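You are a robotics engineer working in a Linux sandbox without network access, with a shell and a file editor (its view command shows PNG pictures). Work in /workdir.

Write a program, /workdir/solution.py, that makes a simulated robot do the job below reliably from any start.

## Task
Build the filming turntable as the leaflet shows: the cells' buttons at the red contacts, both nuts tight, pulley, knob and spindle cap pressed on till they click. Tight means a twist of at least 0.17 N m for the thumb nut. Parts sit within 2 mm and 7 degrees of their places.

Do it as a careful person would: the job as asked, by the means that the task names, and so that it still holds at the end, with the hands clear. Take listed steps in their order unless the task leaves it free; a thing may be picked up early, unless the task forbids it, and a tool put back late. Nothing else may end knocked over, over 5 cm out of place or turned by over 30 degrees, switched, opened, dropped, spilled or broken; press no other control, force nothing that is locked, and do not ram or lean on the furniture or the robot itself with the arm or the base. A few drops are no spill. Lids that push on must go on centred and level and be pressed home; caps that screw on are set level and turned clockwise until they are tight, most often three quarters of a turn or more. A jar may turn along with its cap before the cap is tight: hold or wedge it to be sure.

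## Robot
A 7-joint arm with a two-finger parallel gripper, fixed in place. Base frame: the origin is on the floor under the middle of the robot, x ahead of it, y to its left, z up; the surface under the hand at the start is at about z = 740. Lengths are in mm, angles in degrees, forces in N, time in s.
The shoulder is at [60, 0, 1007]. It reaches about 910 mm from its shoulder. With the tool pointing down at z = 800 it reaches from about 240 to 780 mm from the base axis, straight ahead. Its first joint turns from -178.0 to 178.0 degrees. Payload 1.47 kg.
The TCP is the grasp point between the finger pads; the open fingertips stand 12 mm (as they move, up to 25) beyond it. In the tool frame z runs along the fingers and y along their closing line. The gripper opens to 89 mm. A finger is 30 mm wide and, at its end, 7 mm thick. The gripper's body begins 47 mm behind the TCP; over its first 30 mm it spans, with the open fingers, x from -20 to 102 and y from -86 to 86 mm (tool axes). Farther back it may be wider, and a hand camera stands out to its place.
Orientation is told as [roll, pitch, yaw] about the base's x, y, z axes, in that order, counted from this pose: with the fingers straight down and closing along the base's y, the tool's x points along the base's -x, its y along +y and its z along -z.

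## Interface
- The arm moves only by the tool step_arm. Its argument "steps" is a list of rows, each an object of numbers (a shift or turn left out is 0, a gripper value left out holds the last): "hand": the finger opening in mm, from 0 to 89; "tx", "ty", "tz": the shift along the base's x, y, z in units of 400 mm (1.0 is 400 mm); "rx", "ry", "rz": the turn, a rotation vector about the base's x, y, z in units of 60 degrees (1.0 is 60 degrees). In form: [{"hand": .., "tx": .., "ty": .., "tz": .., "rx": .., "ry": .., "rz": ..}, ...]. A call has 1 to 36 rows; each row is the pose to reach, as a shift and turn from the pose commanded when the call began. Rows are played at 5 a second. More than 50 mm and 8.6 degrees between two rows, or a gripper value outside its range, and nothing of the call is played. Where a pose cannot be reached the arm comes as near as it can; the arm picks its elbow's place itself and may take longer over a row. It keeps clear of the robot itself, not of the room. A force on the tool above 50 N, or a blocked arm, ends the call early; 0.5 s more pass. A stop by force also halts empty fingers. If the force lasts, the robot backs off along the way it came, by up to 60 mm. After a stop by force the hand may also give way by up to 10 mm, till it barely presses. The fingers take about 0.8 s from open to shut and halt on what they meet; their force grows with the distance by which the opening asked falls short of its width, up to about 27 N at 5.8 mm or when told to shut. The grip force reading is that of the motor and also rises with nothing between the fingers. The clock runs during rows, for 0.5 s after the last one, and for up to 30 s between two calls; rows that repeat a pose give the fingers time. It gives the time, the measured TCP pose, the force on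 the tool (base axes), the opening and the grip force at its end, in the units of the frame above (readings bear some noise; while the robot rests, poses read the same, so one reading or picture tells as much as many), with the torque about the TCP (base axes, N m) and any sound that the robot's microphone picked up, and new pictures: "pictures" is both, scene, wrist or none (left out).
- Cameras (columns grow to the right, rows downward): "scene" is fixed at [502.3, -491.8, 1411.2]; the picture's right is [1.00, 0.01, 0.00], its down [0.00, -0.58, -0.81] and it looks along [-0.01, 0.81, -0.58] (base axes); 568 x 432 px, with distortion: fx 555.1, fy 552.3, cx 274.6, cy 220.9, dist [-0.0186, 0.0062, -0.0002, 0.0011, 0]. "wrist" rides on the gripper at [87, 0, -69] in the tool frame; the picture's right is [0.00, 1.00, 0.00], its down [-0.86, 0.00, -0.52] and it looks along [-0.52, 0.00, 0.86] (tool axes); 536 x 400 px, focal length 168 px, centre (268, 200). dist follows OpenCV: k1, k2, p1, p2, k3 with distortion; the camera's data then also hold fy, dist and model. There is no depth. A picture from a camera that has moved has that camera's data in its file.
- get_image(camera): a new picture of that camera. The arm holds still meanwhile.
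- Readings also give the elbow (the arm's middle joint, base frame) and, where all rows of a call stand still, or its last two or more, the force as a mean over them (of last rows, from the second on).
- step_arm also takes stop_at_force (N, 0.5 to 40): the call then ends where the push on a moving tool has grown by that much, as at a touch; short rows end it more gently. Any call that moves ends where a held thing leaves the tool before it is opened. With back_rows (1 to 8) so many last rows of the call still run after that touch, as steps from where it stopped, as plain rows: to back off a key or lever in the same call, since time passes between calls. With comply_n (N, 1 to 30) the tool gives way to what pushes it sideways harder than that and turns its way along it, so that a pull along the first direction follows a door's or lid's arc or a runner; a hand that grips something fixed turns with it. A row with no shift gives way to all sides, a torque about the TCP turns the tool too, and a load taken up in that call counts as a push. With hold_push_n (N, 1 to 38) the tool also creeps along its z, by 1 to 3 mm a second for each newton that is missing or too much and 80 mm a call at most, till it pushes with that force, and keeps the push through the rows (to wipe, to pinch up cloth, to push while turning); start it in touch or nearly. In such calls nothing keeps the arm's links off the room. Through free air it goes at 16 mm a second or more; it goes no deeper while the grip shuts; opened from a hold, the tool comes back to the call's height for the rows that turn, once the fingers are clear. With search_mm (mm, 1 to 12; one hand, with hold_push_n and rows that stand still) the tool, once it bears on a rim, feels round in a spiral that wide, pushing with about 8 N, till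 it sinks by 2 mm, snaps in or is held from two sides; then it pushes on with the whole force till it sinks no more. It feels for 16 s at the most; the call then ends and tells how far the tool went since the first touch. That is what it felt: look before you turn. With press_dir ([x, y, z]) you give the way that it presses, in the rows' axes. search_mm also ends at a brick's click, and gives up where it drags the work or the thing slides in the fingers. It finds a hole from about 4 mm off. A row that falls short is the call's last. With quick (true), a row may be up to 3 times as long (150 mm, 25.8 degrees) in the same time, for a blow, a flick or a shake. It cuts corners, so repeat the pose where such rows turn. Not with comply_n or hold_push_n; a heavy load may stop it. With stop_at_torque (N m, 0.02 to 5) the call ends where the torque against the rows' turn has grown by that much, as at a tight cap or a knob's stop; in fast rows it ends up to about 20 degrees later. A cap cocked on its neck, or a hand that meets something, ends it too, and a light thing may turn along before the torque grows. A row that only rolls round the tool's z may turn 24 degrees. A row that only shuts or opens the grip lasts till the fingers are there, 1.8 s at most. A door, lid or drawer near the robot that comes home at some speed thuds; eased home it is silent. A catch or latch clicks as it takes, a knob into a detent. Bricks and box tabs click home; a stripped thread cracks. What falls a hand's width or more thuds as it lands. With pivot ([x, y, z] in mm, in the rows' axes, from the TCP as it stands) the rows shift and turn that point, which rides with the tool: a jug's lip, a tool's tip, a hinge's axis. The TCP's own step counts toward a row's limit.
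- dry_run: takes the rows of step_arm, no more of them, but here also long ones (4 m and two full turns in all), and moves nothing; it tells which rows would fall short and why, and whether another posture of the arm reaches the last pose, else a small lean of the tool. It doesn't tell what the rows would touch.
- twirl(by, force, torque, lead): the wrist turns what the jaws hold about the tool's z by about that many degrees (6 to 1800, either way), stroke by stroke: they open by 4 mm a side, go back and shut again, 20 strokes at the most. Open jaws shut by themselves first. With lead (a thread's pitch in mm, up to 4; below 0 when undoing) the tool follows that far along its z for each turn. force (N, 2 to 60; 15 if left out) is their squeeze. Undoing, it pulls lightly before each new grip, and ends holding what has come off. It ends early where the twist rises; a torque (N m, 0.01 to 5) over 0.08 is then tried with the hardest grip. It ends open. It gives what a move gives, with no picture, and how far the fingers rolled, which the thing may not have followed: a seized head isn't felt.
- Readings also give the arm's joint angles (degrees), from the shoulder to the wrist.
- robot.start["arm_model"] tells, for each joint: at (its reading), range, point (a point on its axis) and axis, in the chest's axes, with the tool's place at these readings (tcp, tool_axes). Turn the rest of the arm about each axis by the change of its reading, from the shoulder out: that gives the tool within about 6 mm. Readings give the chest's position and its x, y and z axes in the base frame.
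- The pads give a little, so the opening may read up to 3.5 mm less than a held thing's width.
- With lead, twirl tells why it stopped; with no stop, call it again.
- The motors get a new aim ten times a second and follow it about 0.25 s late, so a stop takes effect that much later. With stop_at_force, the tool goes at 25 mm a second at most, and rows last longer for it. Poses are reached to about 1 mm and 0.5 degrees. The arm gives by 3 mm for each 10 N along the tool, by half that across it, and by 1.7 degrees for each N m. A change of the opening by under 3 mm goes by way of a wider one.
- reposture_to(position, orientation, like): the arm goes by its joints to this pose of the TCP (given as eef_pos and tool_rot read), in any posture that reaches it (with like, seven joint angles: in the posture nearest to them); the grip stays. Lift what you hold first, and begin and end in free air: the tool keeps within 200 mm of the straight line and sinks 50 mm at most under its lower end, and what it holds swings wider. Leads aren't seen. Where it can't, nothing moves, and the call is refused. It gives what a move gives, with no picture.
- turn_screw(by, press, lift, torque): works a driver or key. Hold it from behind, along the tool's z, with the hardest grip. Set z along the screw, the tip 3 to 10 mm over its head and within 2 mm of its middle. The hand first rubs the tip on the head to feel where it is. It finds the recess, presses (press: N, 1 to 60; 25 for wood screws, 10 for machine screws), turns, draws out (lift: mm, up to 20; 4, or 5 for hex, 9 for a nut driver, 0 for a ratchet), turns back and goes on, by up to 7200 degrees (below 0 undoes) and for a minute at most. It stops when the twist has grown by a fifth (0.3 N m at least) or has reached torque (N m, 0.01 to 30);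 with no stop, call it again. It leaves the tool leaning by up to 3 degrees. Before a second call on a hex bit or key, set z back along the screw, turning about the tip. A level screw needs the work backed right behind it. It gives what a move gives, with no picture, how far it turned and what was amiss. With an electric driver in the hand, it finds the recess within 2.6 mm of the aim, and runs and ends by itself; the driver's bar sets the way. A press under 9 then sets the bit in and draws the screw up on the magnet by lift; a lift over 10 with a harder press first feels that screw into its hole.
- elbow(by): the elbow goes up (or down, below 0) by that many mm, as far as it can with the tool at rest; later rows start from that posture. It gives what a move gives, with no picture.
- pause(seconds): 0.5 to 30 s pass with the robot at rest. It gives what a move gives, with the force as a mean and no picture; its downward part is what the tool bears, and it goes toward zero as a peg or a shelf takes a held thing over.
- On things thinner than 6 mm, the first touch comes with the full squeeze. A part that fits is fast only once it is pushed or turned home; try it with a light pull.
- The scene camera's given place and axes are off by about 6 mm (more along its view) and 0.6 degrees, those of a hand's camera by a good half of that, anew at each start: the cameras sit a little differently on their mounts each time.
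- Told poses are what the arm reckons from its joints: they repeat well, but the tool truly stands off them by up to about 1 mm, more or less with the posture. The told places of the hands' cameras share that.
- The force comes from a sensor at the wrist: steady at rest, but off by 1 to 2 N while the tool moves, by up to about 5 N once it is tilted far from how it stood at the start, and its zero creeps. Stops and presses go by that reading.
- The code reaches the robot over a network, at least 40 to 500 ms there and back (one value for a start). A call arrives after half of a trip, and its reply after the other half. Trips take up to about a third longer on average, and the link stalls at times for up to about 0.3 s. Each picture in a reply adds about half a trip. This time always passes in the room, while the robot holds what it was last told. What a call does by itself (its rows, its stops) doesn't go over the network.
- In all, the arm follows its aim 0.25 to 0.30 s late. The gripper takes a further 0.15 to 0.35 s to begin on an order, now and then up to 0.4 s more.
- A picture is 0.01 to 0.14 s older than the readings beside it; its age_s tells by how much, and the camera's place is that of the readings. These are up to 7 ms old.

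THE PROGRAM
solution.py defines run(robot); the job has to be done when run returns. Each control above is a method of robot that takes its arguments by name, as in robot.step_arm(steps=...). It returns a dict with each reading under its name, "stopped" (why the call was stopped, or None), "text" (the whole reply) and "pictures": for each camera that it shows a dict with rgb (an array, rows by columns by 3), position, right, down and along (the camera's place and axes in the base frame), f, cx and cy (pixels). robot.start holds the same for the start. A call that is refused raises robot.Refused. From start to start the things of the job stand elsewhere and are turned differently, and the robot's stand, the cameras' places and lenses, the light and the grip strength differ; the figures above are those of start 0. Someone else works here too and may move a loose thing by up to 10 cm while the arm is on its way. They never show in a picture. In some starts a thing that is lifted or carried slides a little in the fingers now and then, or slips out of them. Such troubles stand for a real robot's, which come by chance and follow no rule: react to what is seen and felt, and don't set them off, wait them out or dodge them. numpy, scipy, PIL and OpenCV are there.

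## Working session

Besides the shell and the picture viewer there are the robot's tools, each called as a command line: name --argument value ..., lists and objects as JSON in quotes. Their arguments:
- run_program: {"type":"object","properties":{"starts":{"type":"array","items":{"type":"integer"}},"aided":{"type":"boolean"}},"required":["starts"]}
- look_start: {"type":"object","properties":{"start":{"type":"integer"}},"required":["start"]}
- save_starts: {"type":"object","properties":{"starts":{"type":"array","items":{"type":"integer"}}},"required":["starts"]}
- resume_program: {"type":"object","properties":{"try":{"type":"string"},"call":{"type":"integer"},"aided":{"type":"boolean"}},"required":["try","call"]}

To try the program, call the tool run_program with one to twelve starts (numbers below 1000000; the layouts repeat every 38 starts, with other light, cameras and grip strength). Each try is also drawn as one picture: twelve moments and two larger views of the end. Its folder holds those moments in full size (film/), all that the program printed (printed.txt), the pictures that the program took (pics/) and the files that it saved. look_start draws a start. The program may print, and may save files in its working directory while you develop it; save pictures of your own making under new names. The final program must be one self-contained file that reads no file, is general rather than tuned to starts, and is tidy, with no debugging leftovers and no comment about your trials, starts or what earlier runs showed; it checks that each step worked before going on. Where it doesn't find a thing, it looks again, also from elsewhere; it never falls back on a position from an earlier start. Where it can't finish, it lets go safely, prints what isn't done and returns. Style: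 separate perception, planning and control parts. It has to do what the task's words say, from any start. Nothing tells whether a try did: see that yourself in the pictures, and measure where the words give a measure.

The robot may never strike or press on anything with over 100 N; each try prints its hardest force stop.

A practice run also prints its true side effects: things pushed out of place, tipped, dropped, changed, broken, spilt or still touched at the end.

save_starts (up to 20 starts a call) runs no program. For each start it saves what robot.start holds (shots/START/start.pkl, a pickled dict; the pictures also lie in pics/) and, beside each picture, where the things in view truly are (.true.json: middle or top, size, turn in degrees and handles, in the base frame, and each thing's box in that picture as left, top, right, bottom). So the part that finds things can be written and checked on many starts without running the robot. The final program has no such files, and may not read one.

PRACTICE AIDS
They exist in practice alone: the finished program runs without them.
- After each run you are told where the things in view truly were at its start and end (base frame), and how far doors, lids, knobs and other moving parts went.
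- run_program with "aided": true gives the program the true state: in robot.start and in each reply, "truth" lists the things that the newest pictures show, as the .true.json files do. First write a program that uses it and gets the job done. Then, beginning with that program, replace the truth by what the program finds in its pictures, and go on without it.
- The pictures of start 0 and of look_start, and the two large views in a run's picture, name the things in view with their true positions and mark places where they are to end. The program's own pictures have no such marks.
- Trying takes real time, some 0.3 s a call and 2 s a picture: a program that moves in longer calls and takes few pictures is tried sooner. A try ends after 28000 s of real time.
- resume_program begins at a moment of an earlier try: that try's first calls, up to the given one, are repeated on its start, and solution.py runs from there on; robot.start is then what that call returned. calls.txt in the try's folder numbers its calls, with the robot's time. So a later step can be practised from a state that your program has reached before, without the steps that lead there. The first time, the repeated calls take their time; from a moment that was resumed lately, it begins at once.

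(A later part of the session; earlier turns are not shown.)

```bash
cd /workdir && ls && wc -l src/*.py && cat src/h_job.py
```

```text
__pycache__
ba.py
ctl0.py
dev.py
exp.py
final.py
final.sh
geo.py
lib.py
log.txt
mk.sh
pics
runs
shots
solution.py
src
start0
tmp
   106 src/a_head.py
     8 src/a_zdev.py
    77 src/b_solid.py
   227 src/c_kit.py
   469 src/d_see.py
    67 src/e_reach.py
   301 src/f_plan.py
   118 src/g_arm.py
   732 src/h_job.py
  2105 total


# ======================================================================================================================
# The job
# ======================================================================================================================

SEARCH_ORDER = (PLATTER, RISER, DRIVE, COVER, CELL, BOARD, IDLER, KNOB, NUT, BEARING, CAP, PULLEY, MOTOR, BALL)
TABLE_GUESS = 740.0
AWKWARD = 8.5                        # a transfer that costs more is worth a detour
CREEP = 0.5                          # a slowly sinking hand ends this much too far out
NO_LOAD = np.zeros((0, 3))

# Tours of the camera over the table: its height, and its places to the right of the base and beyond it.
TOURS = [(230, [(-330, -190), (-165, -190), (0, -190), (165, -190), (330, -190),
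                (400, -10), (230, -10), (60, -10), (-130, -10), (-320, -10)]),
         (185, [(-400, -80), (-400, -250), (-250, -290), (-90, -260), (80, -290), (240, -260), (410, -290), (490, -130),
                (470, 40), (320, -100), (300, 70), (150, -100), (150, 50), (0, -110), (-30, 50), (-170, -110),
                (-220, 50), (-400, 70)])]


class Bench:
    """What is known of the things on the table, and the looks that keep it up to date."""

    def __init__(self, arm):
        self.arm = arm
        self.table = TABLE_GUESS
        self.base = None
        self.fixtures, self.loose, self.filled = [], [], []
        self.refuted = []            # sightings that a close look or a grip has disproved
        self.upset = set()           # the kinds that may have fallen
        self.ground = NO_LOAD        # points that are known to be on the table
        self.base_views = []         # the latest close views of the base

    def things(self, without=None):
        fitted = [Thing(seat.kind, self.base.pose @ seat.pose) for seat in self.filled]
        return [thing for thing in [self.base] + self.fixtures + fitted + self.loose if thing not in (None, without)]

    def go(self, pose, hand=None, look=False, load=NO_LOAD, extra=()):
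        arm, things = self.arm, self.things() + list(extra)
        width = max(hand or 0, arm.width)
        if arm.rolled_over():
            log('!! rolled over', arm.reply['joint angles'])  #DEV
            _, bearing, height, outward, _, twist = stance(arm.aim)
            if height < self.table + 160:
                high = pose_of(480, bearing, self.table + 230, max(outward, 15), 0, twist)
                arm.follow(route(arm.aim, high, things, self.table, width, load))
            arm.reposture(450, bearing, self.table + 250)
        arm.raise_elbow()
        return arm.follow(route(arm.aim, pose, things, self.table, width, load), hand, look)

    def hover(self, pose, least, hand=None, load=NO_LOAD):
        """Goes above a pose, by that much at least and clear of all things, and returns the view from there."""
        height = safe_height([pose], self.things(), self.table, hand or self.arm.width, load)
        return self.go(within_reach(raised(pose, max(least, height - pose[2, 3]))), hand, True, load)

    def look_at(self, place, height=135.0, extra=()):
        """Two views of a place from above; extra things are kept clear of as well."""
        things = self.things() + list(extra)
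        return [self.go(viewpoint(place, things, self.table, self.arm.camera, self.arm.aim, height, side * height / 4),
                        OPEN, True, extra=extra) for side in (-1, 1)]

    def find_base(self):
        for bearing in (40, 0, 75, -35):
            above = pose_of(430, bearing, self.table + 270, 22)
            views = [self.go(above, OPEN, True)]
            chart = Chart(views, self.table, SHOULDER + 580 * direction(bearing), 450)
            tried = [assess(BASE, search(BASE, pose, views, (6, 6, 10, 0, 0, 3)), views)
                     for pose in chart.places(BASE, 3)]
            base = max(tried, key=lambda thing: thing.score)
            if base.score > BASE.least:
                self.base = Thing(BASE, upright(*base.position[:2], self.table, yaw_of(base.pose)))
                return views[0]
        raise Trouble('the base is not to be seen')

    def find_base_again(self):
        self.find_base()
        for _ in range(2):
            self.base_views = self.look_at(self.base.position + Z * 30)
            self.refit_base(self.base_views)

    def set_up(self):
        """Finds the base, feels its height and calibrates the camera on it."""
        self.arm.mount[:] = np.eye(4)
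        overview = self.find_base()
        distance, bearing = stance(self.base.pose)[:2]
        views = [self.go(pose_of(distance - 75, bearing, self.table + 95, twist=twist), OPEN, True)
                 for twist in (-140, -70, 0, 70, 140)]
        views += [self.go(within_reach(pose_of(distance - 50, bearing + np.degrees(aside / distance),
                                               self.table + 130, 20)), OPEN, True) for aside in (150, -150)]
        self.base = calibrate(self.base.pose, views + [overview])
        if min(assess(BASE, self.base.pose, [view]).score for view in views) < 0.25:
            raise Trouble('the views of the base do not agree')
        spot = stance(self.base.pose @ shift(25, -45))
        lean = max(0.0, (spot[0] - 690) / 4)
        pads = shift(-15 * np.sign(lean), 0, fingertip(4))
        above = pose_of(*spot[:2], self.table + PLATE + 12, lean) @ inverse(pads)
        self.go(above, 4)
        if not self.arm.feel(raised(above, -30), 4, 1.0):
            raise Trouble('the base is not felt where it is seen')
        self.table = self.base.pose[2, 3] = (self.arm.pose @ pads)[2, 3] - PLATE
        self.base, self.base_views = calibrate(self.base.pose, views + [overview]), views[1:4:2]
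        log('table', self.table, 'base', self.base.position, yaw_of(self.base.pose), self.base.score, 'mount', self.arm.mount[:3, 3], [round(assess(BASE, self.base.pose, [v]).score, 2) for v in views])  #DEV

    def tour(self, height, stations):
        bearing = azimuth(self.base.position)
        views = []
        for along, across in stations:
            eye = self.base.position + direction(bearing - 90) * along + direction(bearing) * across
            pose = pose_of(max(norm((eye - SHOULDER)[:2]) - 50, 280), azimuth(eye), self.table + height - 97, 25)
            pose[2, 3] = max(pose[2, 3], safe_height([pose], self.things(), self.table, OPEN, NO_LOAD))
            views.append(self.go(within_reach(pose), OPEN, True))
        return views

    def survey(self, tour=TOURS[0]):
        """Looks over the whole table, drops the things that are gone and adds those that were not known."""
        views = self.tour(*tour)
        chart = Chart(views, self.table, self.base.position, 600)
        if not any(thing.kind is LEAFLET for thing in self.fixtures):
            self.fixtures += [thing for thing in [discover_leaflet(chart, self.base)]
                              if thing and thing.score > LEAFLET.least]
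        for kind in (TRAY,) + BYSTANDERS:
            if not any(thing.kind is kind for thing in self.fixtures):
                self.fixtures += discover(chart, kind, 1, self.things())
        log('  fixtures', [(t.kind.name, t.position, round(t.score, 2)) for t in self.fixtures])  #DEV
        for thing in list(self.loose):
            near = nearest(views, thing.pose)
            if len(near) > 1 and self.locate(thing, near).score < thing.kind.least / 2:
                log('  gone', thing.kind.name)  #DEV
                self.loose.remove(thing)
        self.look_for_missing(chart)
        sure = [thing for thing in self.things() if thing.kind in (BASE, TRAY) or thing.score > 0.6]
        self.ground = np.concatenate([self.ground] + [apply(thing.pose, thing.kind.edges[::20, 0]) for thing in sure])
        return chart

    def locate(self, thing, views, doubt=4.0):
        return locate(thing.kind, thing.pose, views, self.things(thing), self.table, doubt, thing.kind in self.upset)

    def missing(self, kind):
        return KIT[kind] - sum(thing.kind is kind for thing in self.things())

    def look_for_missing(self, chart, kinds=SEARCH_ORDER, **options):
        for kind in kinds:
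            if self.missing(kind) > 0:
                found = discover(chart, kind, self.missing(kind), self.things(), self.refuted,
                                 kind in self.upset, **options)
                self.loose += found
                log('  found', kind.name, self.missing(kind), [(t.position, round(t.score, 2), round(tilt_of(t.pose))) for t in found])  #DEV

    def look_round(self, kind, places):
        """Looks for a thing that was moved or has fallen near one of these places."""
        for place in places:
            if self.missing(kind) > 0:
                place = np.append(place[:2], self.table)
                chart = Chart(self.look_at(place, 190.0), self.table, place, 180)
                self.look_for_missing(chart, [kind], extra_rests=(9.0,))

    def inspect(self, target):
        """Takes two close looks at a loose thing and brings it and its neighbours up to date."""
        place = apply(target.pose, Z * target.kind.height / 2)
        self.loose.remove(target)
        self.refuted.append(target)
        views = self.look_at(place, extra=[target])
        self.loose.append(self.refuted.pop())
        for thing in list(self.loose):
            if thing is target or (apart(thing.pose, target.pose) < 50 + target.kind.radius + thing.kind.radius
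                                   and len(nearest(views, thing.pose)) == 2):
                seen = self.locate(thing, views, 6.0)
                log('  seen', thing.kind.name, seen.position, seen.position - thing.position, round(seen.score, 2), round(tilt_of(seen.pose)))  #DEV
                if seen.score > 0.8 * thing.kind.least:
                    thing.pose, thing.score = seen.pose, seen.score
                elif thing.score > 0.55 and rate(thing.kind, seen.pose[None], views)[0][0] > 0.65:
                    thing.pose = seen.pose           # its outline is there, and a glare hides its colour
                elif thing is target:
                    self.loose.remove(thing)
                    self.refuted.append(thing)
        self.look_for_missing(Chart(views, self.table, place, 130))
        return views

    def covering_base(self, extra):
        return solids_of([thing for thing in self.things() if thing.kind in KIT] + list(extra), self.base.pose, 150)

    def shows_base(self, view, extra=()):
        """Whether a view shows the base about where it was."""
        others = self.covering_base(extra)
        pose = search(BASE, self.base.pose, [view], (3, 3, 0, 0, 0, 1.5), others, 3, 80)
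        log('  shows base', np.ravel(rate(BASE, pose[None], [view], others)), pose[:3, 3] - self.base.position)  #DEV
        return rate(BASE, pose[None], [view], others)[0][0] > 0.33

    def refit_base(self, views, extra=()):
        """Follows the base, which slides a little under the work."""
        others = self.covering_base(extra)
        pose = search(BASE, self.base.pose, views, (4, 4, 0, 0, 0, 2), others, 4, 120)
        pose = fit(BASE, pose, views, (2, 2, 2, 0, 0, 1), others)
        log('  base', pose[:3, 3] - self.base.position, round(wrap(yaw_of(pose) - yaw_of(self.base.pose)), 2), np.array([assess(BASE, pose, [v], others).score for v in views]))  #DEV
        self.base.pose = upright(*pose[:2, 3], self.table, yaw_of(pose))

    def examine(self, seat, height):
        """Looks at a seat; returns the part as seen there and how far it is from home."""
        kind = seat.kind
        part = Thing(kind, self.base.pose @ seat.pose)
        views = self.base_views = self.look_at(apply(part.pose, Z * kind.height / 2), height, [part])
        self.refit_base(views, [part])
        home = self.base.pose @ seat.pose
        others = solids_of(self.things(), home, 80)
        yaw = 3.0 * bool(kind.symmetry)
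        pose = search(kind, home, views, (3, 3, 5, 0, 0, yaw), others, 5, 200)
        seen = assess(kind, fit(kind, pose, views, (2, 2, 2, 0, 0, yaw), others), views, others)
        nominal = assess(kind, home, views, others)
        log('  examined', apply(inverse(home), seen.position), round(yaw_of(inverse(home) @ seen.pose), 1), 'score', round(seen.score, 2), 'nominal', round(nominal.score, 2))  #DEV
        truth_of(self.arm, kind.name, home @ shift(z=kind.height / 2))  #DEV
        if nominal.score > 0.85 * seen.score:
            return Thing(kind, home, max(seen.score, nominal.score)), 0.0
        return seen, norm(np.maximum(seen.position - home[:3, 3], (-np.inf, -np.inf, 0)))


class Builder:
    """Takes the parts to their seats, checks each and puts right what went wrong."""

    def __init__(self, robot):
        self.arm = Arm(robot)
        self.bench = Bench(self.arm)
        self.load = None             # the thing in the hand, with its pose in the tool frame
        self.gripped = None          # that pose, the opening and the view when the fingers had just shut
        self.drawn = False           # whether the cover has been drawn in
        self.astray = None           # the kind of a part that is not accounted for, and where it was last
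        self.seat = None             # the seat that is being filled
        self.regripped = set()       # the seats whose parts have had a second grip after a slide

    # Finding

    def fetch(self, seat):
        """A loose thing for a seat that a close look confirms, and the views of it."""
        bench, kind = self.bench, seat.kind
        hunts = self.hunts(kind)
        for _ in range(16):
            known = [thing for thing in bench.loose if thing.kind is kind]
            if not known:
                if not next(hunts, False):
                    break
                continue
            thing = max(known, key=lambda each: (apart(each.pose, bench.base.pose @ seat.pose) < 15, each.score))
            views = bench.inspect(thing)
            if thing in bench.loose:
                return thing, views
            log('  not there', thing.position)  #DEV
            if thing.score > thing.kind.least:
                bench.look_round(kind, [thing.position])
        raise Trouble(f'the {kind.name} is not to be found')

    def hunts(self, kind):
        """Ever wider looks for a kind; yields after each."""
        bench = self.bench
        for thing in [thing for thing in bench.loose if tilt_of(thing.pose) > ASLANT and thing.kind.radius > 20]:
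            place = thing.position
            self.move_aside(thing)
            bench.look_round(kind, [place])
            yield True
        for tour in TOURS[::-1]:
< truncated lines 289-454 >
...) and swept.gap(other.pose[None], tall, 3.0)[0] < 50:
                return self.move_aside(other)
        bench.hover(tool, 25, HOOK_WIDTH)
        if arm.feel(tool, 4, 2.0):
            raise Trouble('the fingers met something behind the cover')
        blocked = arm.feel(moved(tool, way * (by + 4)), 7, 2.5)
        drawn = (arm.pose[:3, 3] - tool[:3, 3]) @ way - 4
        arm.follow([moved(arm.aim, -3 * way)])
        arm.rise(30)
        cover.pose, self.drawn = moved(cover.pose, way * max(drawn, 0)), drawn > by / 2
        if blocked:
            raise Trouble('the cover caught on something')

    # Fitting

    def insert(self, seat, goal):
        """Lowers the load onto its seat; `goal` is the tool's pose when it is home."""
        arm, kind = self.arm, seat.kind
        stop = {NUT: NUT_TRAVEL, BALL: BALL_FALL}.get(kind, 0.0)
        goal = moved(goal, -CREEP * direction(azimuth(goal[:3, 3])))
        end = raised(goal, stop if kind is BALL else -7)

        def height():
            return arm.pose[2, 3] - goal[2, 3]

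        def home(tolerance):
            log('  depth', self.bench.base.pose[:3, :3].T @ (arm.pose[:3, 3] - goal[:3, 3]), arm.sounds)  #DEV
            self.check_load()
            if kind in SNAPPING:
                return arm.sounds[-1:] in (['snap'], ['click'])
            sunk = min(first_touch, seat.entry + 1) - height()
            return height() < stop + tolerance or sunk > 0.75 * (seat.entry - stop) > 0

        arm.sounds.clear()
        above = [raised(goal, seat.entry + 5)]
        if kind in SIDESTEPS:
            aside = self.bench.base.pose[:3, :3] @ SIDESTEPS[kind]
            arm.follow([moved(arm.aim, aside)])
            above.insert(0, moved(above[0], aside))
        if any(arm.feel(pose, 5, 4.0) for pose in above) and height() > seat.entry + 12:
            raise Trouble(f'the {kind.name} met something above its seat')
        arm.feel(end, 5, 1.2)
        first_touch = height()
        for peck in PECKS.get(kind, []):
            if height() > 0.65 * seat.entry:
                log('  peck', peck, height())  #DEV
                aside = self.bench.base.pose[:3, :3] @ peck
                arm.follow([raised(arm.aim, 2), moved(raised(goal, seat.entry + 2), aside)])
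                arm.feel(moved(end, aside), 5, 1.2)
        for search in [(11, 3), (16, 5)] * (kind is not BOARD) + [None]:
            if kind in SNAPPING and not home(0) and height() < seat.entry - 3:
                arm.feel(raised(arm.aim, -7 - max(height(), 0)), 13, 1.0)
            if home((0.9 if kind is NUT else 2.2) + 0.7 * (search != (11, 3))):
                break
            if not search or apart(arm.pose, goal) > 5:
                raise Trouble(f'the {kind.name} does not go home')
            arm.search(*search)
        if kind in SNAPPING:
            arm.feel(raised(arm.aim, -5), 6, 0.8)
            home(0)  #DEV

    def screw(self, travel=NUT_TRAVEL):
        """Turns the nut down by about that much, in strokes with a light grip, then tightens it with a hard one."""
        arm, bench = self.arm, self.bench
        start, axis = arm.pose, (arm.pose @ self.load.pose)[:3, 3]
        soft, wide = self.gripped[1] - 2.5, self.gripped[1] + RELEASE_SPARE + 0.5
        first, last = plan_stroke(raised(start, -travel), axis, 25, bench.things(), bench.table)
        pace = 20.0 if lean_of(start) < 3 else 8.0
        log('  strokes', first, last, pace)  #DEV
        total = angle = 0.0

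        def reading(near):
            return near + wrap(yaw_of(screwed(start, axis, near)) - yaw_of(arm.pose))

        def stroke(to, step):
            sunk = min(travel, NUT_LEAD * total / 360) + 0.8
            return [raised(screwed(start, axis, each), -sunk)
                    for each in np.linspace(angle, to, 2 + int(abs(to - angle) / step))[1:]]

        def regrip(at, hand):
            back = stroke(at, pace)
            arm.play([arm.aim] + back + back[-1:] * 3, [wide] * (len(back) + 3) + [hand], quick=True)
            return reading(at)

        def turn_to(to, step, torque):
            arm.play(stroke(to, step), stop_at_torque=torque, quick=step > 8)
            self.check_load()
            reached = reading((angle + to) / 2)
            log('  stroke', total, angle, reached, arm.torque[2], arm.force, (arm.stopped or '')[:40])  #DEV
            return total + reached - angle, reached

        def caught():
            """Whether the thread holds against a light pull."""
            at = arm.aim
            arm.play([raised(at, 3.5)] * 3)
            pull = -arm.force[2]
            log('  pull', arm.force, arm.pose[2, 3] - at[2, 3])  #DEV
            arm.play([at] * 2)
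            return pull > 3

        turns, tight = travel / NUT_LEAD, False
        while not tight and total < 360 * (turns + 3):
            late, fresh = total > 360 * (turns - 1.5), total == 0
            total, angle = turn_to(last, min(pace, 12.0) if late else pace, 0.12)
            resisting = arm.stopped
            if fresh and not caught():
                raise Trouble('the thumb nut does not take its thread')
            if resisting:
                for torque in (0.33, 0.28, 0.2):
                    before, angle = total, regrip(min(angle, last - 52), 0)
                    total, angle = turn_to(angle + 52, 1.5, torque)
                tight = bool(arm.stopped) and total - before < 25
            if not tight:
                angle = regrip(first, 0 if late else soft)
        if not tight:
            if not arm.feel(raised(arm.aim, 5), 5, 1.0):
                raise Trouble('the thumb nut does not take its thread')
            arm.follow([raised(arm.aim, -1)])
            print('A thumb nut is on its thread, but it was not felt to be tight.')
            log('!! not felt tight')  #DEV
        if total < 360 * (turns - 2.5):
            log('!! tight early', total)  #DEV
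            print('A thumb nut got tight sooner than expected.')

    def verify(self, seat, fast):
        """Looks whether a part is in its seat. If not, it counts as loose again, unless it was felt to be fast."""
        bench, kind = self.bench, seat.kind
        for height in (135.0, 160.0):
            seen, off = bench.examine(seat, height)
            if seen.score > 0.6 * kind.least and off < 2.0:
                return
        if seen.score > kind.least and off > 2.5 and not fast:
            bench.loose.append(seen)
            bench.upset.add(kind)
            self.astray = None
            self.move_aside(seen)
            raise Trouble(f'the {kind.name} was not seated')
        known = list(bench.loose)
        bench.look_round(kind, [seen.position])
        for thing in [thing for thing in bench.loose if thing not in known]:
            if apart(thing.pose, bench.base.pose @ seat.pose) < 4:
                bench.loose.remove(thing)
            elif kind is not BALL or apart(thing.pose, seen.pose) < 60:
                raise Trouble(f'the {kind.name} lies beside its seat')

    def make_way(self, thing, views, goal):
        """The plan for taking a thing to its goal; or None, after a move that makes that easier."""
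        bench, askew = self.bench, tilt_of(thing.pose) > ASLANT
        plan = None if askew or self.burdens(thing) else plan_transfer(thing, goal, bench.things(thing), bench.table)
        on_rails = thing.kind is COVER and thing.position[2] > bench.table + 12 and not (askew or self.drawn)
        if not plan or on_rails and plan.cost > AWKWARD:
            hindrance = None if plan or askew else self.hindrance(thing, goal, True)
            if on_rails and not hindrance:
                self.draw_in(thing, goal)
            else:
                self.move_aside(hindrance or thing)
            return None
        return None if self.stage(thing, views, self.better_staged(thing, goal, plan.cost)) else plan

    def bring(self, thing, views, plan, seat):
        """Takes a thing to its seat and drives it home."""
        arm, bench, kind = self.arm, self.bench, seat.kind
        self.pick(thing, plan, views)
        view = self.carry(bench.base.pose @ seat.pose @ plan.turn, seat.entry + 14)
        if norm((self.load.pose - self.gripped[0])[:3, 3]) > 6.5 and seat not in self.regripped:
            self.regripped.add(seat)
            raise Trouble(f'the {kind.name} seems to have slid far in the fingers')
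        held = [Thing(kind, arm.pose @ self.load.pose)]
        if not bench.shows_base(view, held):
            higher = arm.follow(line(arm.aim, within_reach(raised(arm.aim, 60)), 15.0), look=True)
            if not bench.shows_base(higher, [Thing(kind, arm.pose @ self.load.pose)]):
                raise Trouble('the base is not where it was')
            view = self.carry(bench.base.pose @ seat.pose @ plan.turn, seat.entry + 14)
        if kind is MOTOR:
            log('  squared', yaw_of(inverse(arm.pose @ self.load.pose) @ squared(arm.pose @ self.load.pose, view)))  #DEV
            self.load.pose = inverse(arm.pose) @ squared(arm.pose @ self.load.pose, view)
        bench.refit_base(bench.base_views + [view], held)
        self.insert(seat, bench.base.pose @ seat.pose @ plan.turn @ inverse(self.load.pose))
        if kind is NUT:
            self.screw()
        self.release()

    def finish_in_place(self, thing, views, seat):
        """Screws or presses home, if it needs that, a thing that already sits on its seat."""
        arm, bench, kind = self.arm, self.bench, seat.kind
        if kind is not NUT and kind not in SNAPPING:
            return bench.loose.remove(thing)
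        home = bench.base.pose @ seat.pose
        height = np.clip(thing.position[2] - home[2, 3], 0, NUT_TRAVEL if kind is NUT else seat.entry)
        plan = plan_transfer(thing, home, bench.things(thing), bench.table)
        if not plan:
            raise Trouble(f'the {kind.name} cannot be gripped on its seat')
        plan.tool = inverse(thing.pose) @ moved(home @ plan.turn @ plan.tool, thing.position - home[:3, 3])
        self.take_hold(thing, plan, views)
        if kind is NUT:
            self.screw(height)
        else:
            arm.feel(raised(arm.aim, -7 - height), 14, 1.0)
        self.release()

    def install(self, seat):
        """One attempt to fill a seat; says whether it did, or only made way for that."""
        bench, kind = self.bench, seat.kind
        thing, views = self.fetch(seat)
        goal = bench.base.pose @ raised(seat.pose, BALL_FALL * (kind is BALL))
        in_place = apart(thing.pose, goal) < 2.5 and tilt_of(thing.pose) < ASLANT
        if in_place:
            log('!! in place', thing.position - goal[:3, 3])  #DEV
            self.finish_in_place(thing, views, seat)
        else:
            plan = self.make_way(thing, views, goal)
            if not plan:
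                return False
            log('  plan', plan.cost, stance(thing.pose @ plan.tool), stance(goal @ plan.turn @ plan.tool), inverse(plan.tool)[:3, 3], plan.width)  #DEV
            self.bring(thing, views, plan, seat)
        self.verify(seat, kind is NUT or kind in SNAPPING and not in_place)
        bench.filled.append(seat)
        self.astray = None
        return True

    # Putting right

    def free_hand(self):
        """Backs off and sets down what the hand still holds."""
        arm, bench = self.arm, self.bench
        if self.load and not self.holding():
            arm.grip(self.gripped[1] + RELEASE_SPARE)
            self.load = None
        if arm.feel(within_reach(raised(arm.aim, 30)), 15, 4.0) and self.load:
            self.release()
        if self.load:
            spots = self.spots_for(self.load.kind, arm.pose[:3, 3])
            goal = plan_put(self.load, self.gripped[1], spots, bench.things(), bench.table)
            if goal is None:
                raise Trouble(f'there is no room to set the {self.load.kind.name} down')
            self.put_down(goal)

    def recover(self, thoroughly):
        """Frees the hand after a mishap and looks for what it lost."""
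        bench, here = self.bench, self.arm.pose[:3, 3]
        self.free_hand()
        if self.astray:
            (kind, there), self.astray = self.astray, None
            bench.refuted.clear()
            bench.upset.add(kind)
            bench.look_round(kind, np.linspace(here, there, 1 + int(norm((there - here)[:2]) / 110 + 0.5)))
            if (kind is self.seat.kind and bench.missing(kind) > 0
                    and apart(shift(*here), bench.base.pose @ self.seat.pose) < 60):
                seen, _ = bench.examine(self.seat, 135.0)
                bench.loose += [seen] * bool(seen.score > kind.least + 0.1)
            log('  LOST', kind.name, 'from', there, 'at', here, 'call', self.arm.calls, [(t['centre'], t['tilt']) for t in self.arm.truth if kind.name.split()[-1] in t['name']])  #DEV
        if len(bench.ground):
            if not bench.shows_base(bench.look_at(bench.base.position + Z * 30, 170.0)[0]):
                bench.find_base_again()
            if thoroughly:
                bench.survey()

    def persist(self, step, *arguments):
        """Tries a step till it says that it is done."""
        mishaps, pending = 0, False
        for _ in range(16):
            try:
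                if pending:
                    self.recover(mishaps == 3)
                    pending = False
                if step(*arguments) is not False:
                    return
            except (Trouble, ValueError) as trouble:     # the latter comes from a fit that has nothing to go on
                print('Trying again:', trouble)
                log('!! trouble', trouble, 'call', self.arm.calls)  #DEV
                mishaps, pending = mishaps + 1, True
                if mishaps > 5:
                    break
        raise Trouble('the attempts are used up')

    def build(self):
        self.persist(self.arm.unwind)
        self.persist(self.bench.set_up)
        self.persist(self.bench.survey)
        self.assemble()

    def assemble(self):
        bench = self.bench
        for step in STEPS:
            for seat in sorted(step, key=lambda each: -stance(bench.base.pose @ each.pose)[0]):
                if seat not in bench.filled:
                    log('==', seat.kind.name, self.arm.reply['time'], 'call', self.arm.calls)  #DEV
                    dump(self)  #DEV
                    self.seat = seat
                    self.persist(self.install, seat)

    def withdraw(self):
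        """Leaves the hand empty and well above the table."""
        try:
            self.free_hand()
            self.arm.rise(50)
        except Trouble as trouble:
            print('Could not withdraw as planned:', trouble)


def run(robot):
    builder = Builder(robot)
    try:
        builder.build()
        print('All parts of the turntable are fitted.')
    except Exception as trouble:
        left = [seat.kind.name for seat in SEATS if seat not in builder.bench.filled]
        print(f'Stopped, as {trouble}. Not fitted:', ', '.join(left))
    builder.withdraw()
```

```bash
cd /workdir && ls runs/ | tail -20; cat runs/034_start91827/printed.txt; ls runs/034_start91827/pics | wc -l; cut -c1-260 runs/034_start91827/calls.txt | tail -110
```

```text
031_start210
031_start212
031_start217
031_start221
031_start223
031_start226
032_start210
033_start210
034_start100003
034_start12007
034_start23456
034_start271828
034_start31415
034_start48210
034_start5021
034_start60606
034_start7413
034_start77123
034_start80808
034_start91827
Trying again: the thumb nut does not take its thread
Trying again: the thumb nut does not go home
Trying again: the fingers met something above the thumb nut
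Trying again: the thumb nut seems to have slid far in the fingers
Trying again: the thumb nut does not go home
Trying again: the thumb nut does not go home
Stopped, as the attempts are used up. Not fitted: thumb nut, thumb nut, thrust bearing, control board, motor, knob, pulley, drive wheel, idler wheel, ball, ball, ball, ball, platter, spindle cap, riser
190
82 291.2 s step_arm
83 292.9 s step_arm
84 294.2 s step_arm
85 295.4 s step_arm
86 297.6 s step_arm
87 299.4 s step_arm
88 301.5 s step_arm
89 304.6 s step_arm
90 307.0 s step_arm
91 313.5 s step_arm
92 315.9 s step_arm
93 319.6 s step_arm
94 321.7 s step_arm
95 327.3 s step_arm
96 329.2 s step_arm
97 332.5 s step_arm
98 334.0 s step_arm
99 335.9 s step_arm
100 341.6 s step_arm
101 343.7 s step_arm
102 346.3 s step_arm
103 347.9 s step_arm
104 365.2 s step_arm
105 366.4 s step_arm
106 381.9 s step_arm
107 383.3 s step_arm
108 385.8 s step_arm
109 391.3 s step_arm
110 393.3 s step_arm
111 394.8 s step_arm
112 396.9 s step_arm
113 399.0 s step_arm
114 401.2 s step_arm
115 404.1 s step_arm
116 406.2 s step_arm
117 409.5 s step_arm
118 411.4 s step_arm
119 414.1 s step_arm
120 416.6 s step_arm
121 418.7 s step_arm
122 421.0 s step_arm
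123 424.5 s step_arm
124 426.8 s step_arm
125 429.3 s step_arm
126 431.7 s step_arm
127 434.1 s step_arm
128 436.6 s step_arm
129 439.2 s step_arm
130 441.6 s step_arm
131 444.3 s step_arm
132 446.8 s step_arm
133 480.8 s step_arm
134 483.1 s step_arm
135 491.4 s step_arm
136 493.3 s step_arm
137 496.7 s step_arm
138 498.2 s step_arm
139 500.1 s step_arm
140 504.5 s step_arm
141 507.3 s step_arm
142 511.8 s step_arm
143 514.5 s step_arm
144 517.7 s step_arm
145 519.5 s step_arm
146 521.7 s step_arm
147 524.3 s step_arm
148 526.7 s step_arm
149 530.5 s step_arm
150 532.7 s step_arm
151 537.2 s step_arm
152 539.2 s step_arm
153 542.6 s step_arm
154 544.3 s step_arm
155 546.2 s step_arm
156 552.1 s step_arm
157 554.2 s step_arm
158 556.1 s step_arm
159 573.5 s step_arm
160 574.6 s step_arm
161 591.7 s step_arm
162 592.9 s step_arm
163 595.4 s step_arm
164 601.5 s step_arm
165 604.1 s step_arm
166 607.6 s step_arm
167 609.2 s step_arm
168 611.5 s step_arm
169 614.1 s step_arm
170 616.5 s step_arm
171 620.2 s step_arm
172 622.4 s step_arm
173 626.6 s step_arm
174 628.6 s step_arm
175 631.9 s step_arm
176 633.6 s step_arm
177 635.6 s step_arm
178 641.4 s step_arm
179 644.1 s step_arm
180 645.8 s step_arm
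181 663.2 s step_arm
182 664.5 s step_arm
183 681.6 s step_arm
184 682.8 s step_arm
185 685.6 s step_arm
186 691.7 s step_arm
187 694.1 s step_arm
188 697.5 s step_arm
189 698.9 s step_arm
190 701.0 s step_arm
191 703.8 s step_arm
```

```bash
cd /workdir && sed -n 262,440p src/h_job.py
```

```text
            for _ in range(3):
                bench.look_for_missing(chart, [kind], lenience=0.5, extra_rests=(9.0,))
                yield True
            bench.refuted.clear()

    # Taking and carrying

    def load_points(self):
        return apply(self.load.pose, self.load.kind.edges[::5, 0])

    def holding(self):
        return self.load is not None and self.arm.width > self.gripped[1] - 3 and self.arm.squeeze > 2

    def check_load(self):
        if not self.holding():
            raise Trouble(f'the {self.load.kind.name} has left the fingers')

    def take_hold(self, thing, plan, views):
        arm, bench, kind = self.arm, self.bench, thing.kind
        view = bench.hover(thing.pose @ plan.tool, 28, min(plan.width + PICK_SPARE + 14, OPEN))
        others = solids_of(bench.things(thing), thing.pose, 80)
        before = rate(kind, thing.pose[None], views, others)[0][0]
        thing.pose = fit(kind, thing.pose, views + [view], (1, 1, 0, 0, 0, 1 * bool(kind.symmetry)), others, (1.5, 1.2))
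        now = rate(kind, search(kind, thing.pose, [view], (1.5, 1.5, 0, 0, 0, 0), others, 2, 40)[None],
                   [view], others)[0][0]
        log('  last look', round(before, 2), round(now, 2))  #DEV
        truth_of(arm, kind.name, thing.pose @ shift(z=kind.height / 2))  #DEV
        if now < min(0.2, before / 3) and len(view.outline(kind, thing.pose, others)[0]) > 10:
            raise Trouble(f'the {kind.name} is no longer where it was')
        take = thing.pose @ plan.tool
        arm.follow(line(arm.aim, within_reach(raised(take, arm.aim[2, 3] - take[2, 3])), 10.0), plan.width + PICK_SPARE)
        if arm.feel(take, 4, 2.5) and arm.pose[2, 3] > take[2, 3] + 2:
            for other in bench.loose:
                other.berth += 2.0 * (other is not thing
                                      and apart(other.pose, take) < other.kind.radius + plan.width / 2 + 30)
            raise Trouble(f'the fingers met something above the {kind.name}')
        arm.grip(0, pictures='wrist')
        error = (inverse(arm.pose) @ thing.pose)[:3, 3] - inverse(plan.tool)[:3, 3]
        log('  gripped', error, 'width', arm.width, plan.width)  #DEV
        bench.loose.remove(thing)
        self.astray = kind, thing.position
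        widths = [hold.width for hold in HOLDS[kind]] if tilt_of(thing.pose) > FALLEN else [plan.width]
        if not any(-2.2 < arm.width - width < 1.1 for width in widths):
            arm.grip(plan.width + PICK_SPARE)
            raise Trouble(f'the fingers did not close on the {kind.name} as they should')
        self.load = Thing(kind, shift(*error * (1, 0, 1)) @ inverse(plan.tool))
        self.gripped = self.load.pose, arm.width, arm.view()

    def pick(self, thing, plan, views):
        self.take_hold(thing, plan, views)
        self.arm.rise(20)
        self.check_load()

    def carry(self, goal, least):
        """Brings the load above its goal and looks how it now lies in the fingers; returns the view."""
        view = self.bench.hover(goal @ inverse(self.load.pose), least, None, self.load_points())
        self.check_load()
        held, _, before = self.gripped
        if self.load.kind is not BALL:
            self.load.pose = slide_between(self.load.kind, held, before, view) @ held
        truth_of(self.arm, self.load.kind.name, self.arm.pose @ held @ shift(z=self.load.kind.height / 2))  #DEV
        return view

    def release(self):
        self.check_load()
        self.arm.grip(self.gripped[1] + RELEASE_SPARE + 0.5)
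        self.astray, self.load = (self.load.kind, self.arm.pose[:3, 3]), None
        self.arm.rise(35)

    def put_down(self, goal):
        """Sets the load on the table."""
        kind = self.load.kind
        self.carry(goal, 20)
        tool = goal @ inverse(self.load.pose)
        if not self.arm.feel(raised(tool, 10), 4, 4.0):
            self.arm.feel(raised(tool, -10), 3, 1.0)
        self.release()
        middle = np.append(apply(goal, Z * kind.height / 2)[:2], self.bench.table)
        lying = kind in TUMBLING and tilt_of(goal) > FALLEN
        self.bench.loose.append(Thing(kind, laid(kind, goal, middle) if lying else upright(*middle, yaw_of(goal)), 1.0))
        self.astray = None

    def spots_for(self, kind, near):
        bench = self.bench
        return free_spots(kind, bench.things(), bench.ground, bench.table, near)[:60:12]

    def stage(self, thing, views, spots):
        """Sets a thing down on one of the spots, if there is a way to; says whether it did."""
        plans = []
        for spot in spots * (not self.burdens(thing)):
            if all(plan.cost > 15 for plan, _ in plans):
                plan = plan_transfer(thing, spot, self.bench.things(thing), self.bench.table, False)
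                plans += [(plan, spot)] * bool(plan)
        if plans:
            plan, spot = min(plans, key=lambda each: each[0].cost)
            log('  stage', plan.cost, stance(thing.pose @ plan.tool), spot[:3, 3], inverse(plan.tool)[:3, 3], plan.width, 'tilt', tilt_of(thing.pose), tilt_of(spot @ plan.turn), stance(spot @ plan.turn @ plan.tool))  #DEV
            self.pick(thing, plan, views)
            self.put_down(spot @ plan.turn)
        return bool(plans)

    def move_aside(self, thing, depth=2):
        """Puts a thing level on a free spot in easy reach, after clearing away what hinders that."""
        bench = self.bench
        log('  move aside', thing.kind.name)  #DEV
        for _ in range(3):
            views = bench.inspect(thing)
            spots = self.spots_for(thing.kind, thing.position)
            if thing not in bench.loose or self.stage(thing, views, spots):
                return
            hindrance = self.hindrance(thing, spots[0], False) if spots and depth else None
            if not hindrance:
                break
            self.move_aside(hindrance, depth - 1)
        if thing.score < 0.45:
            bench.loose.remove(thing)
            bench.refuted.append(thing)
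        raise Trouble(f'the {thing.kind.name} cannot be taken where it lies')

    def better_staged(self, thing, goal, cost):
        """The free spots from which a thing would be much easier to fit than at that cost."""
        others = self.bench.things(thing)
        spots = self.spots_for(thing.kind, thing.position)[:3] if cost > AWKWARD and thing.kind is not CELL else []
        plans = [plan_transfer(Thing(thing.kind, spot), goal, others, self.bench.table) for spot in spots]
        return [spot for spot, plan in zip(spots, plans) if plan and plan.cost < cost - 4]

    def burdens(self, thing):
        """The loose things that lie on a thing."""
        relief = Relief([thing], 0.0, thing.position, 160.0)
        return [other for other in self.bench.loose if other is not thing and other.position[2] > thing.position[2] + 2
                and relief.gap(other.pose[None], other.kind.edges[:, 0], 0.0)[0] < 8]

    def hindrance(self, thing, goal, exact):
        """The loose thing that has to go first for a thing to be taken to a goal, or None if that would not help."""
        bench = self.bench
        burdens = self.burdens(thing)
        if burdens:
            return burdens[0]
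        near = sorted((other for other in bench.loose if other is not thing),
                      key=lambda other: min(apart(other.pose, thing.pose), apart(other.pose, goal))
                      - other.kind.radius)[:4]
        for gone in [[other] for other in near] + [near]:
            if plan_transfer(thing, goal, [other for other in bench.things(thing) if other not in gone],
                             bench.table, exact):
                return gone[0]
        return None

    def draw_in(self, cover, goal):
        """Slides the cover along the tray's rails toward the robot, till it can be gripped."""
        arm, bench = self.arm, self.bench
        hook = plan_hook(cover, bench.things(cover), bench.table)
        if not hook:
            raise Trouble('the cover is out of reach')
        tool, way = hook
        fixed = [thing for thing in bench.things() if thing not in bench.loose]
        plans = {by: plan_transfer(Thing(COVER, moved(cover.pose, way * by)), goal, fixed, bench.table)
                 for by in range(16, 65, 8)}
        by = min(plans, key=lambda each: plans[each].cost if plans[each] else 100 - each / 10)
        log('  draw', {k: p and round(p.cost, 1) for k, p in plans.items()})  #DEV
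        swept = Relief([Thing(COVER, moved(cover.pose, way * step)) for step in (0, by / 2, by + 5)],
                       0.0, cover.position)
        for other in bench.loose:
            tall = other.kind.edges[apply(other.pose, other.kind.edges[:, 0])[:, 2] > cover.position[2] - 0.5, 0]
            if other is not cover and len(tall) and swept.gap(other.pose[None], tall, 3.0)[0] < 50:
                return self.move_aside(other)
        bench.hover(tool, 25, HOOK_WIDTH)
        if arm.feel(tool, 4, 2.0):
            raise Trouble('the fingers met something behind the cover')
        blocked = arm.feel(moved(tool, way * (by + 4)), 7, 2.5)
        drawn = (arm.pose[:3, 3] - tool[:3, 3]) @ way - 4
        arm.follow([moved(arm.aim, -3 * way)])
        arm.rise(30)
        cover.pose, self.drawn = moved(cover.pose, way * max(drawn, 0)), drawn > by / 2
        if blocked:
            raise Trouble('the cover caught on something')

    # Fitting

    def insert(self, seat, goal):
        """Lowers the load onto its seat; `goal` is the tool's pose when it is home."""
```

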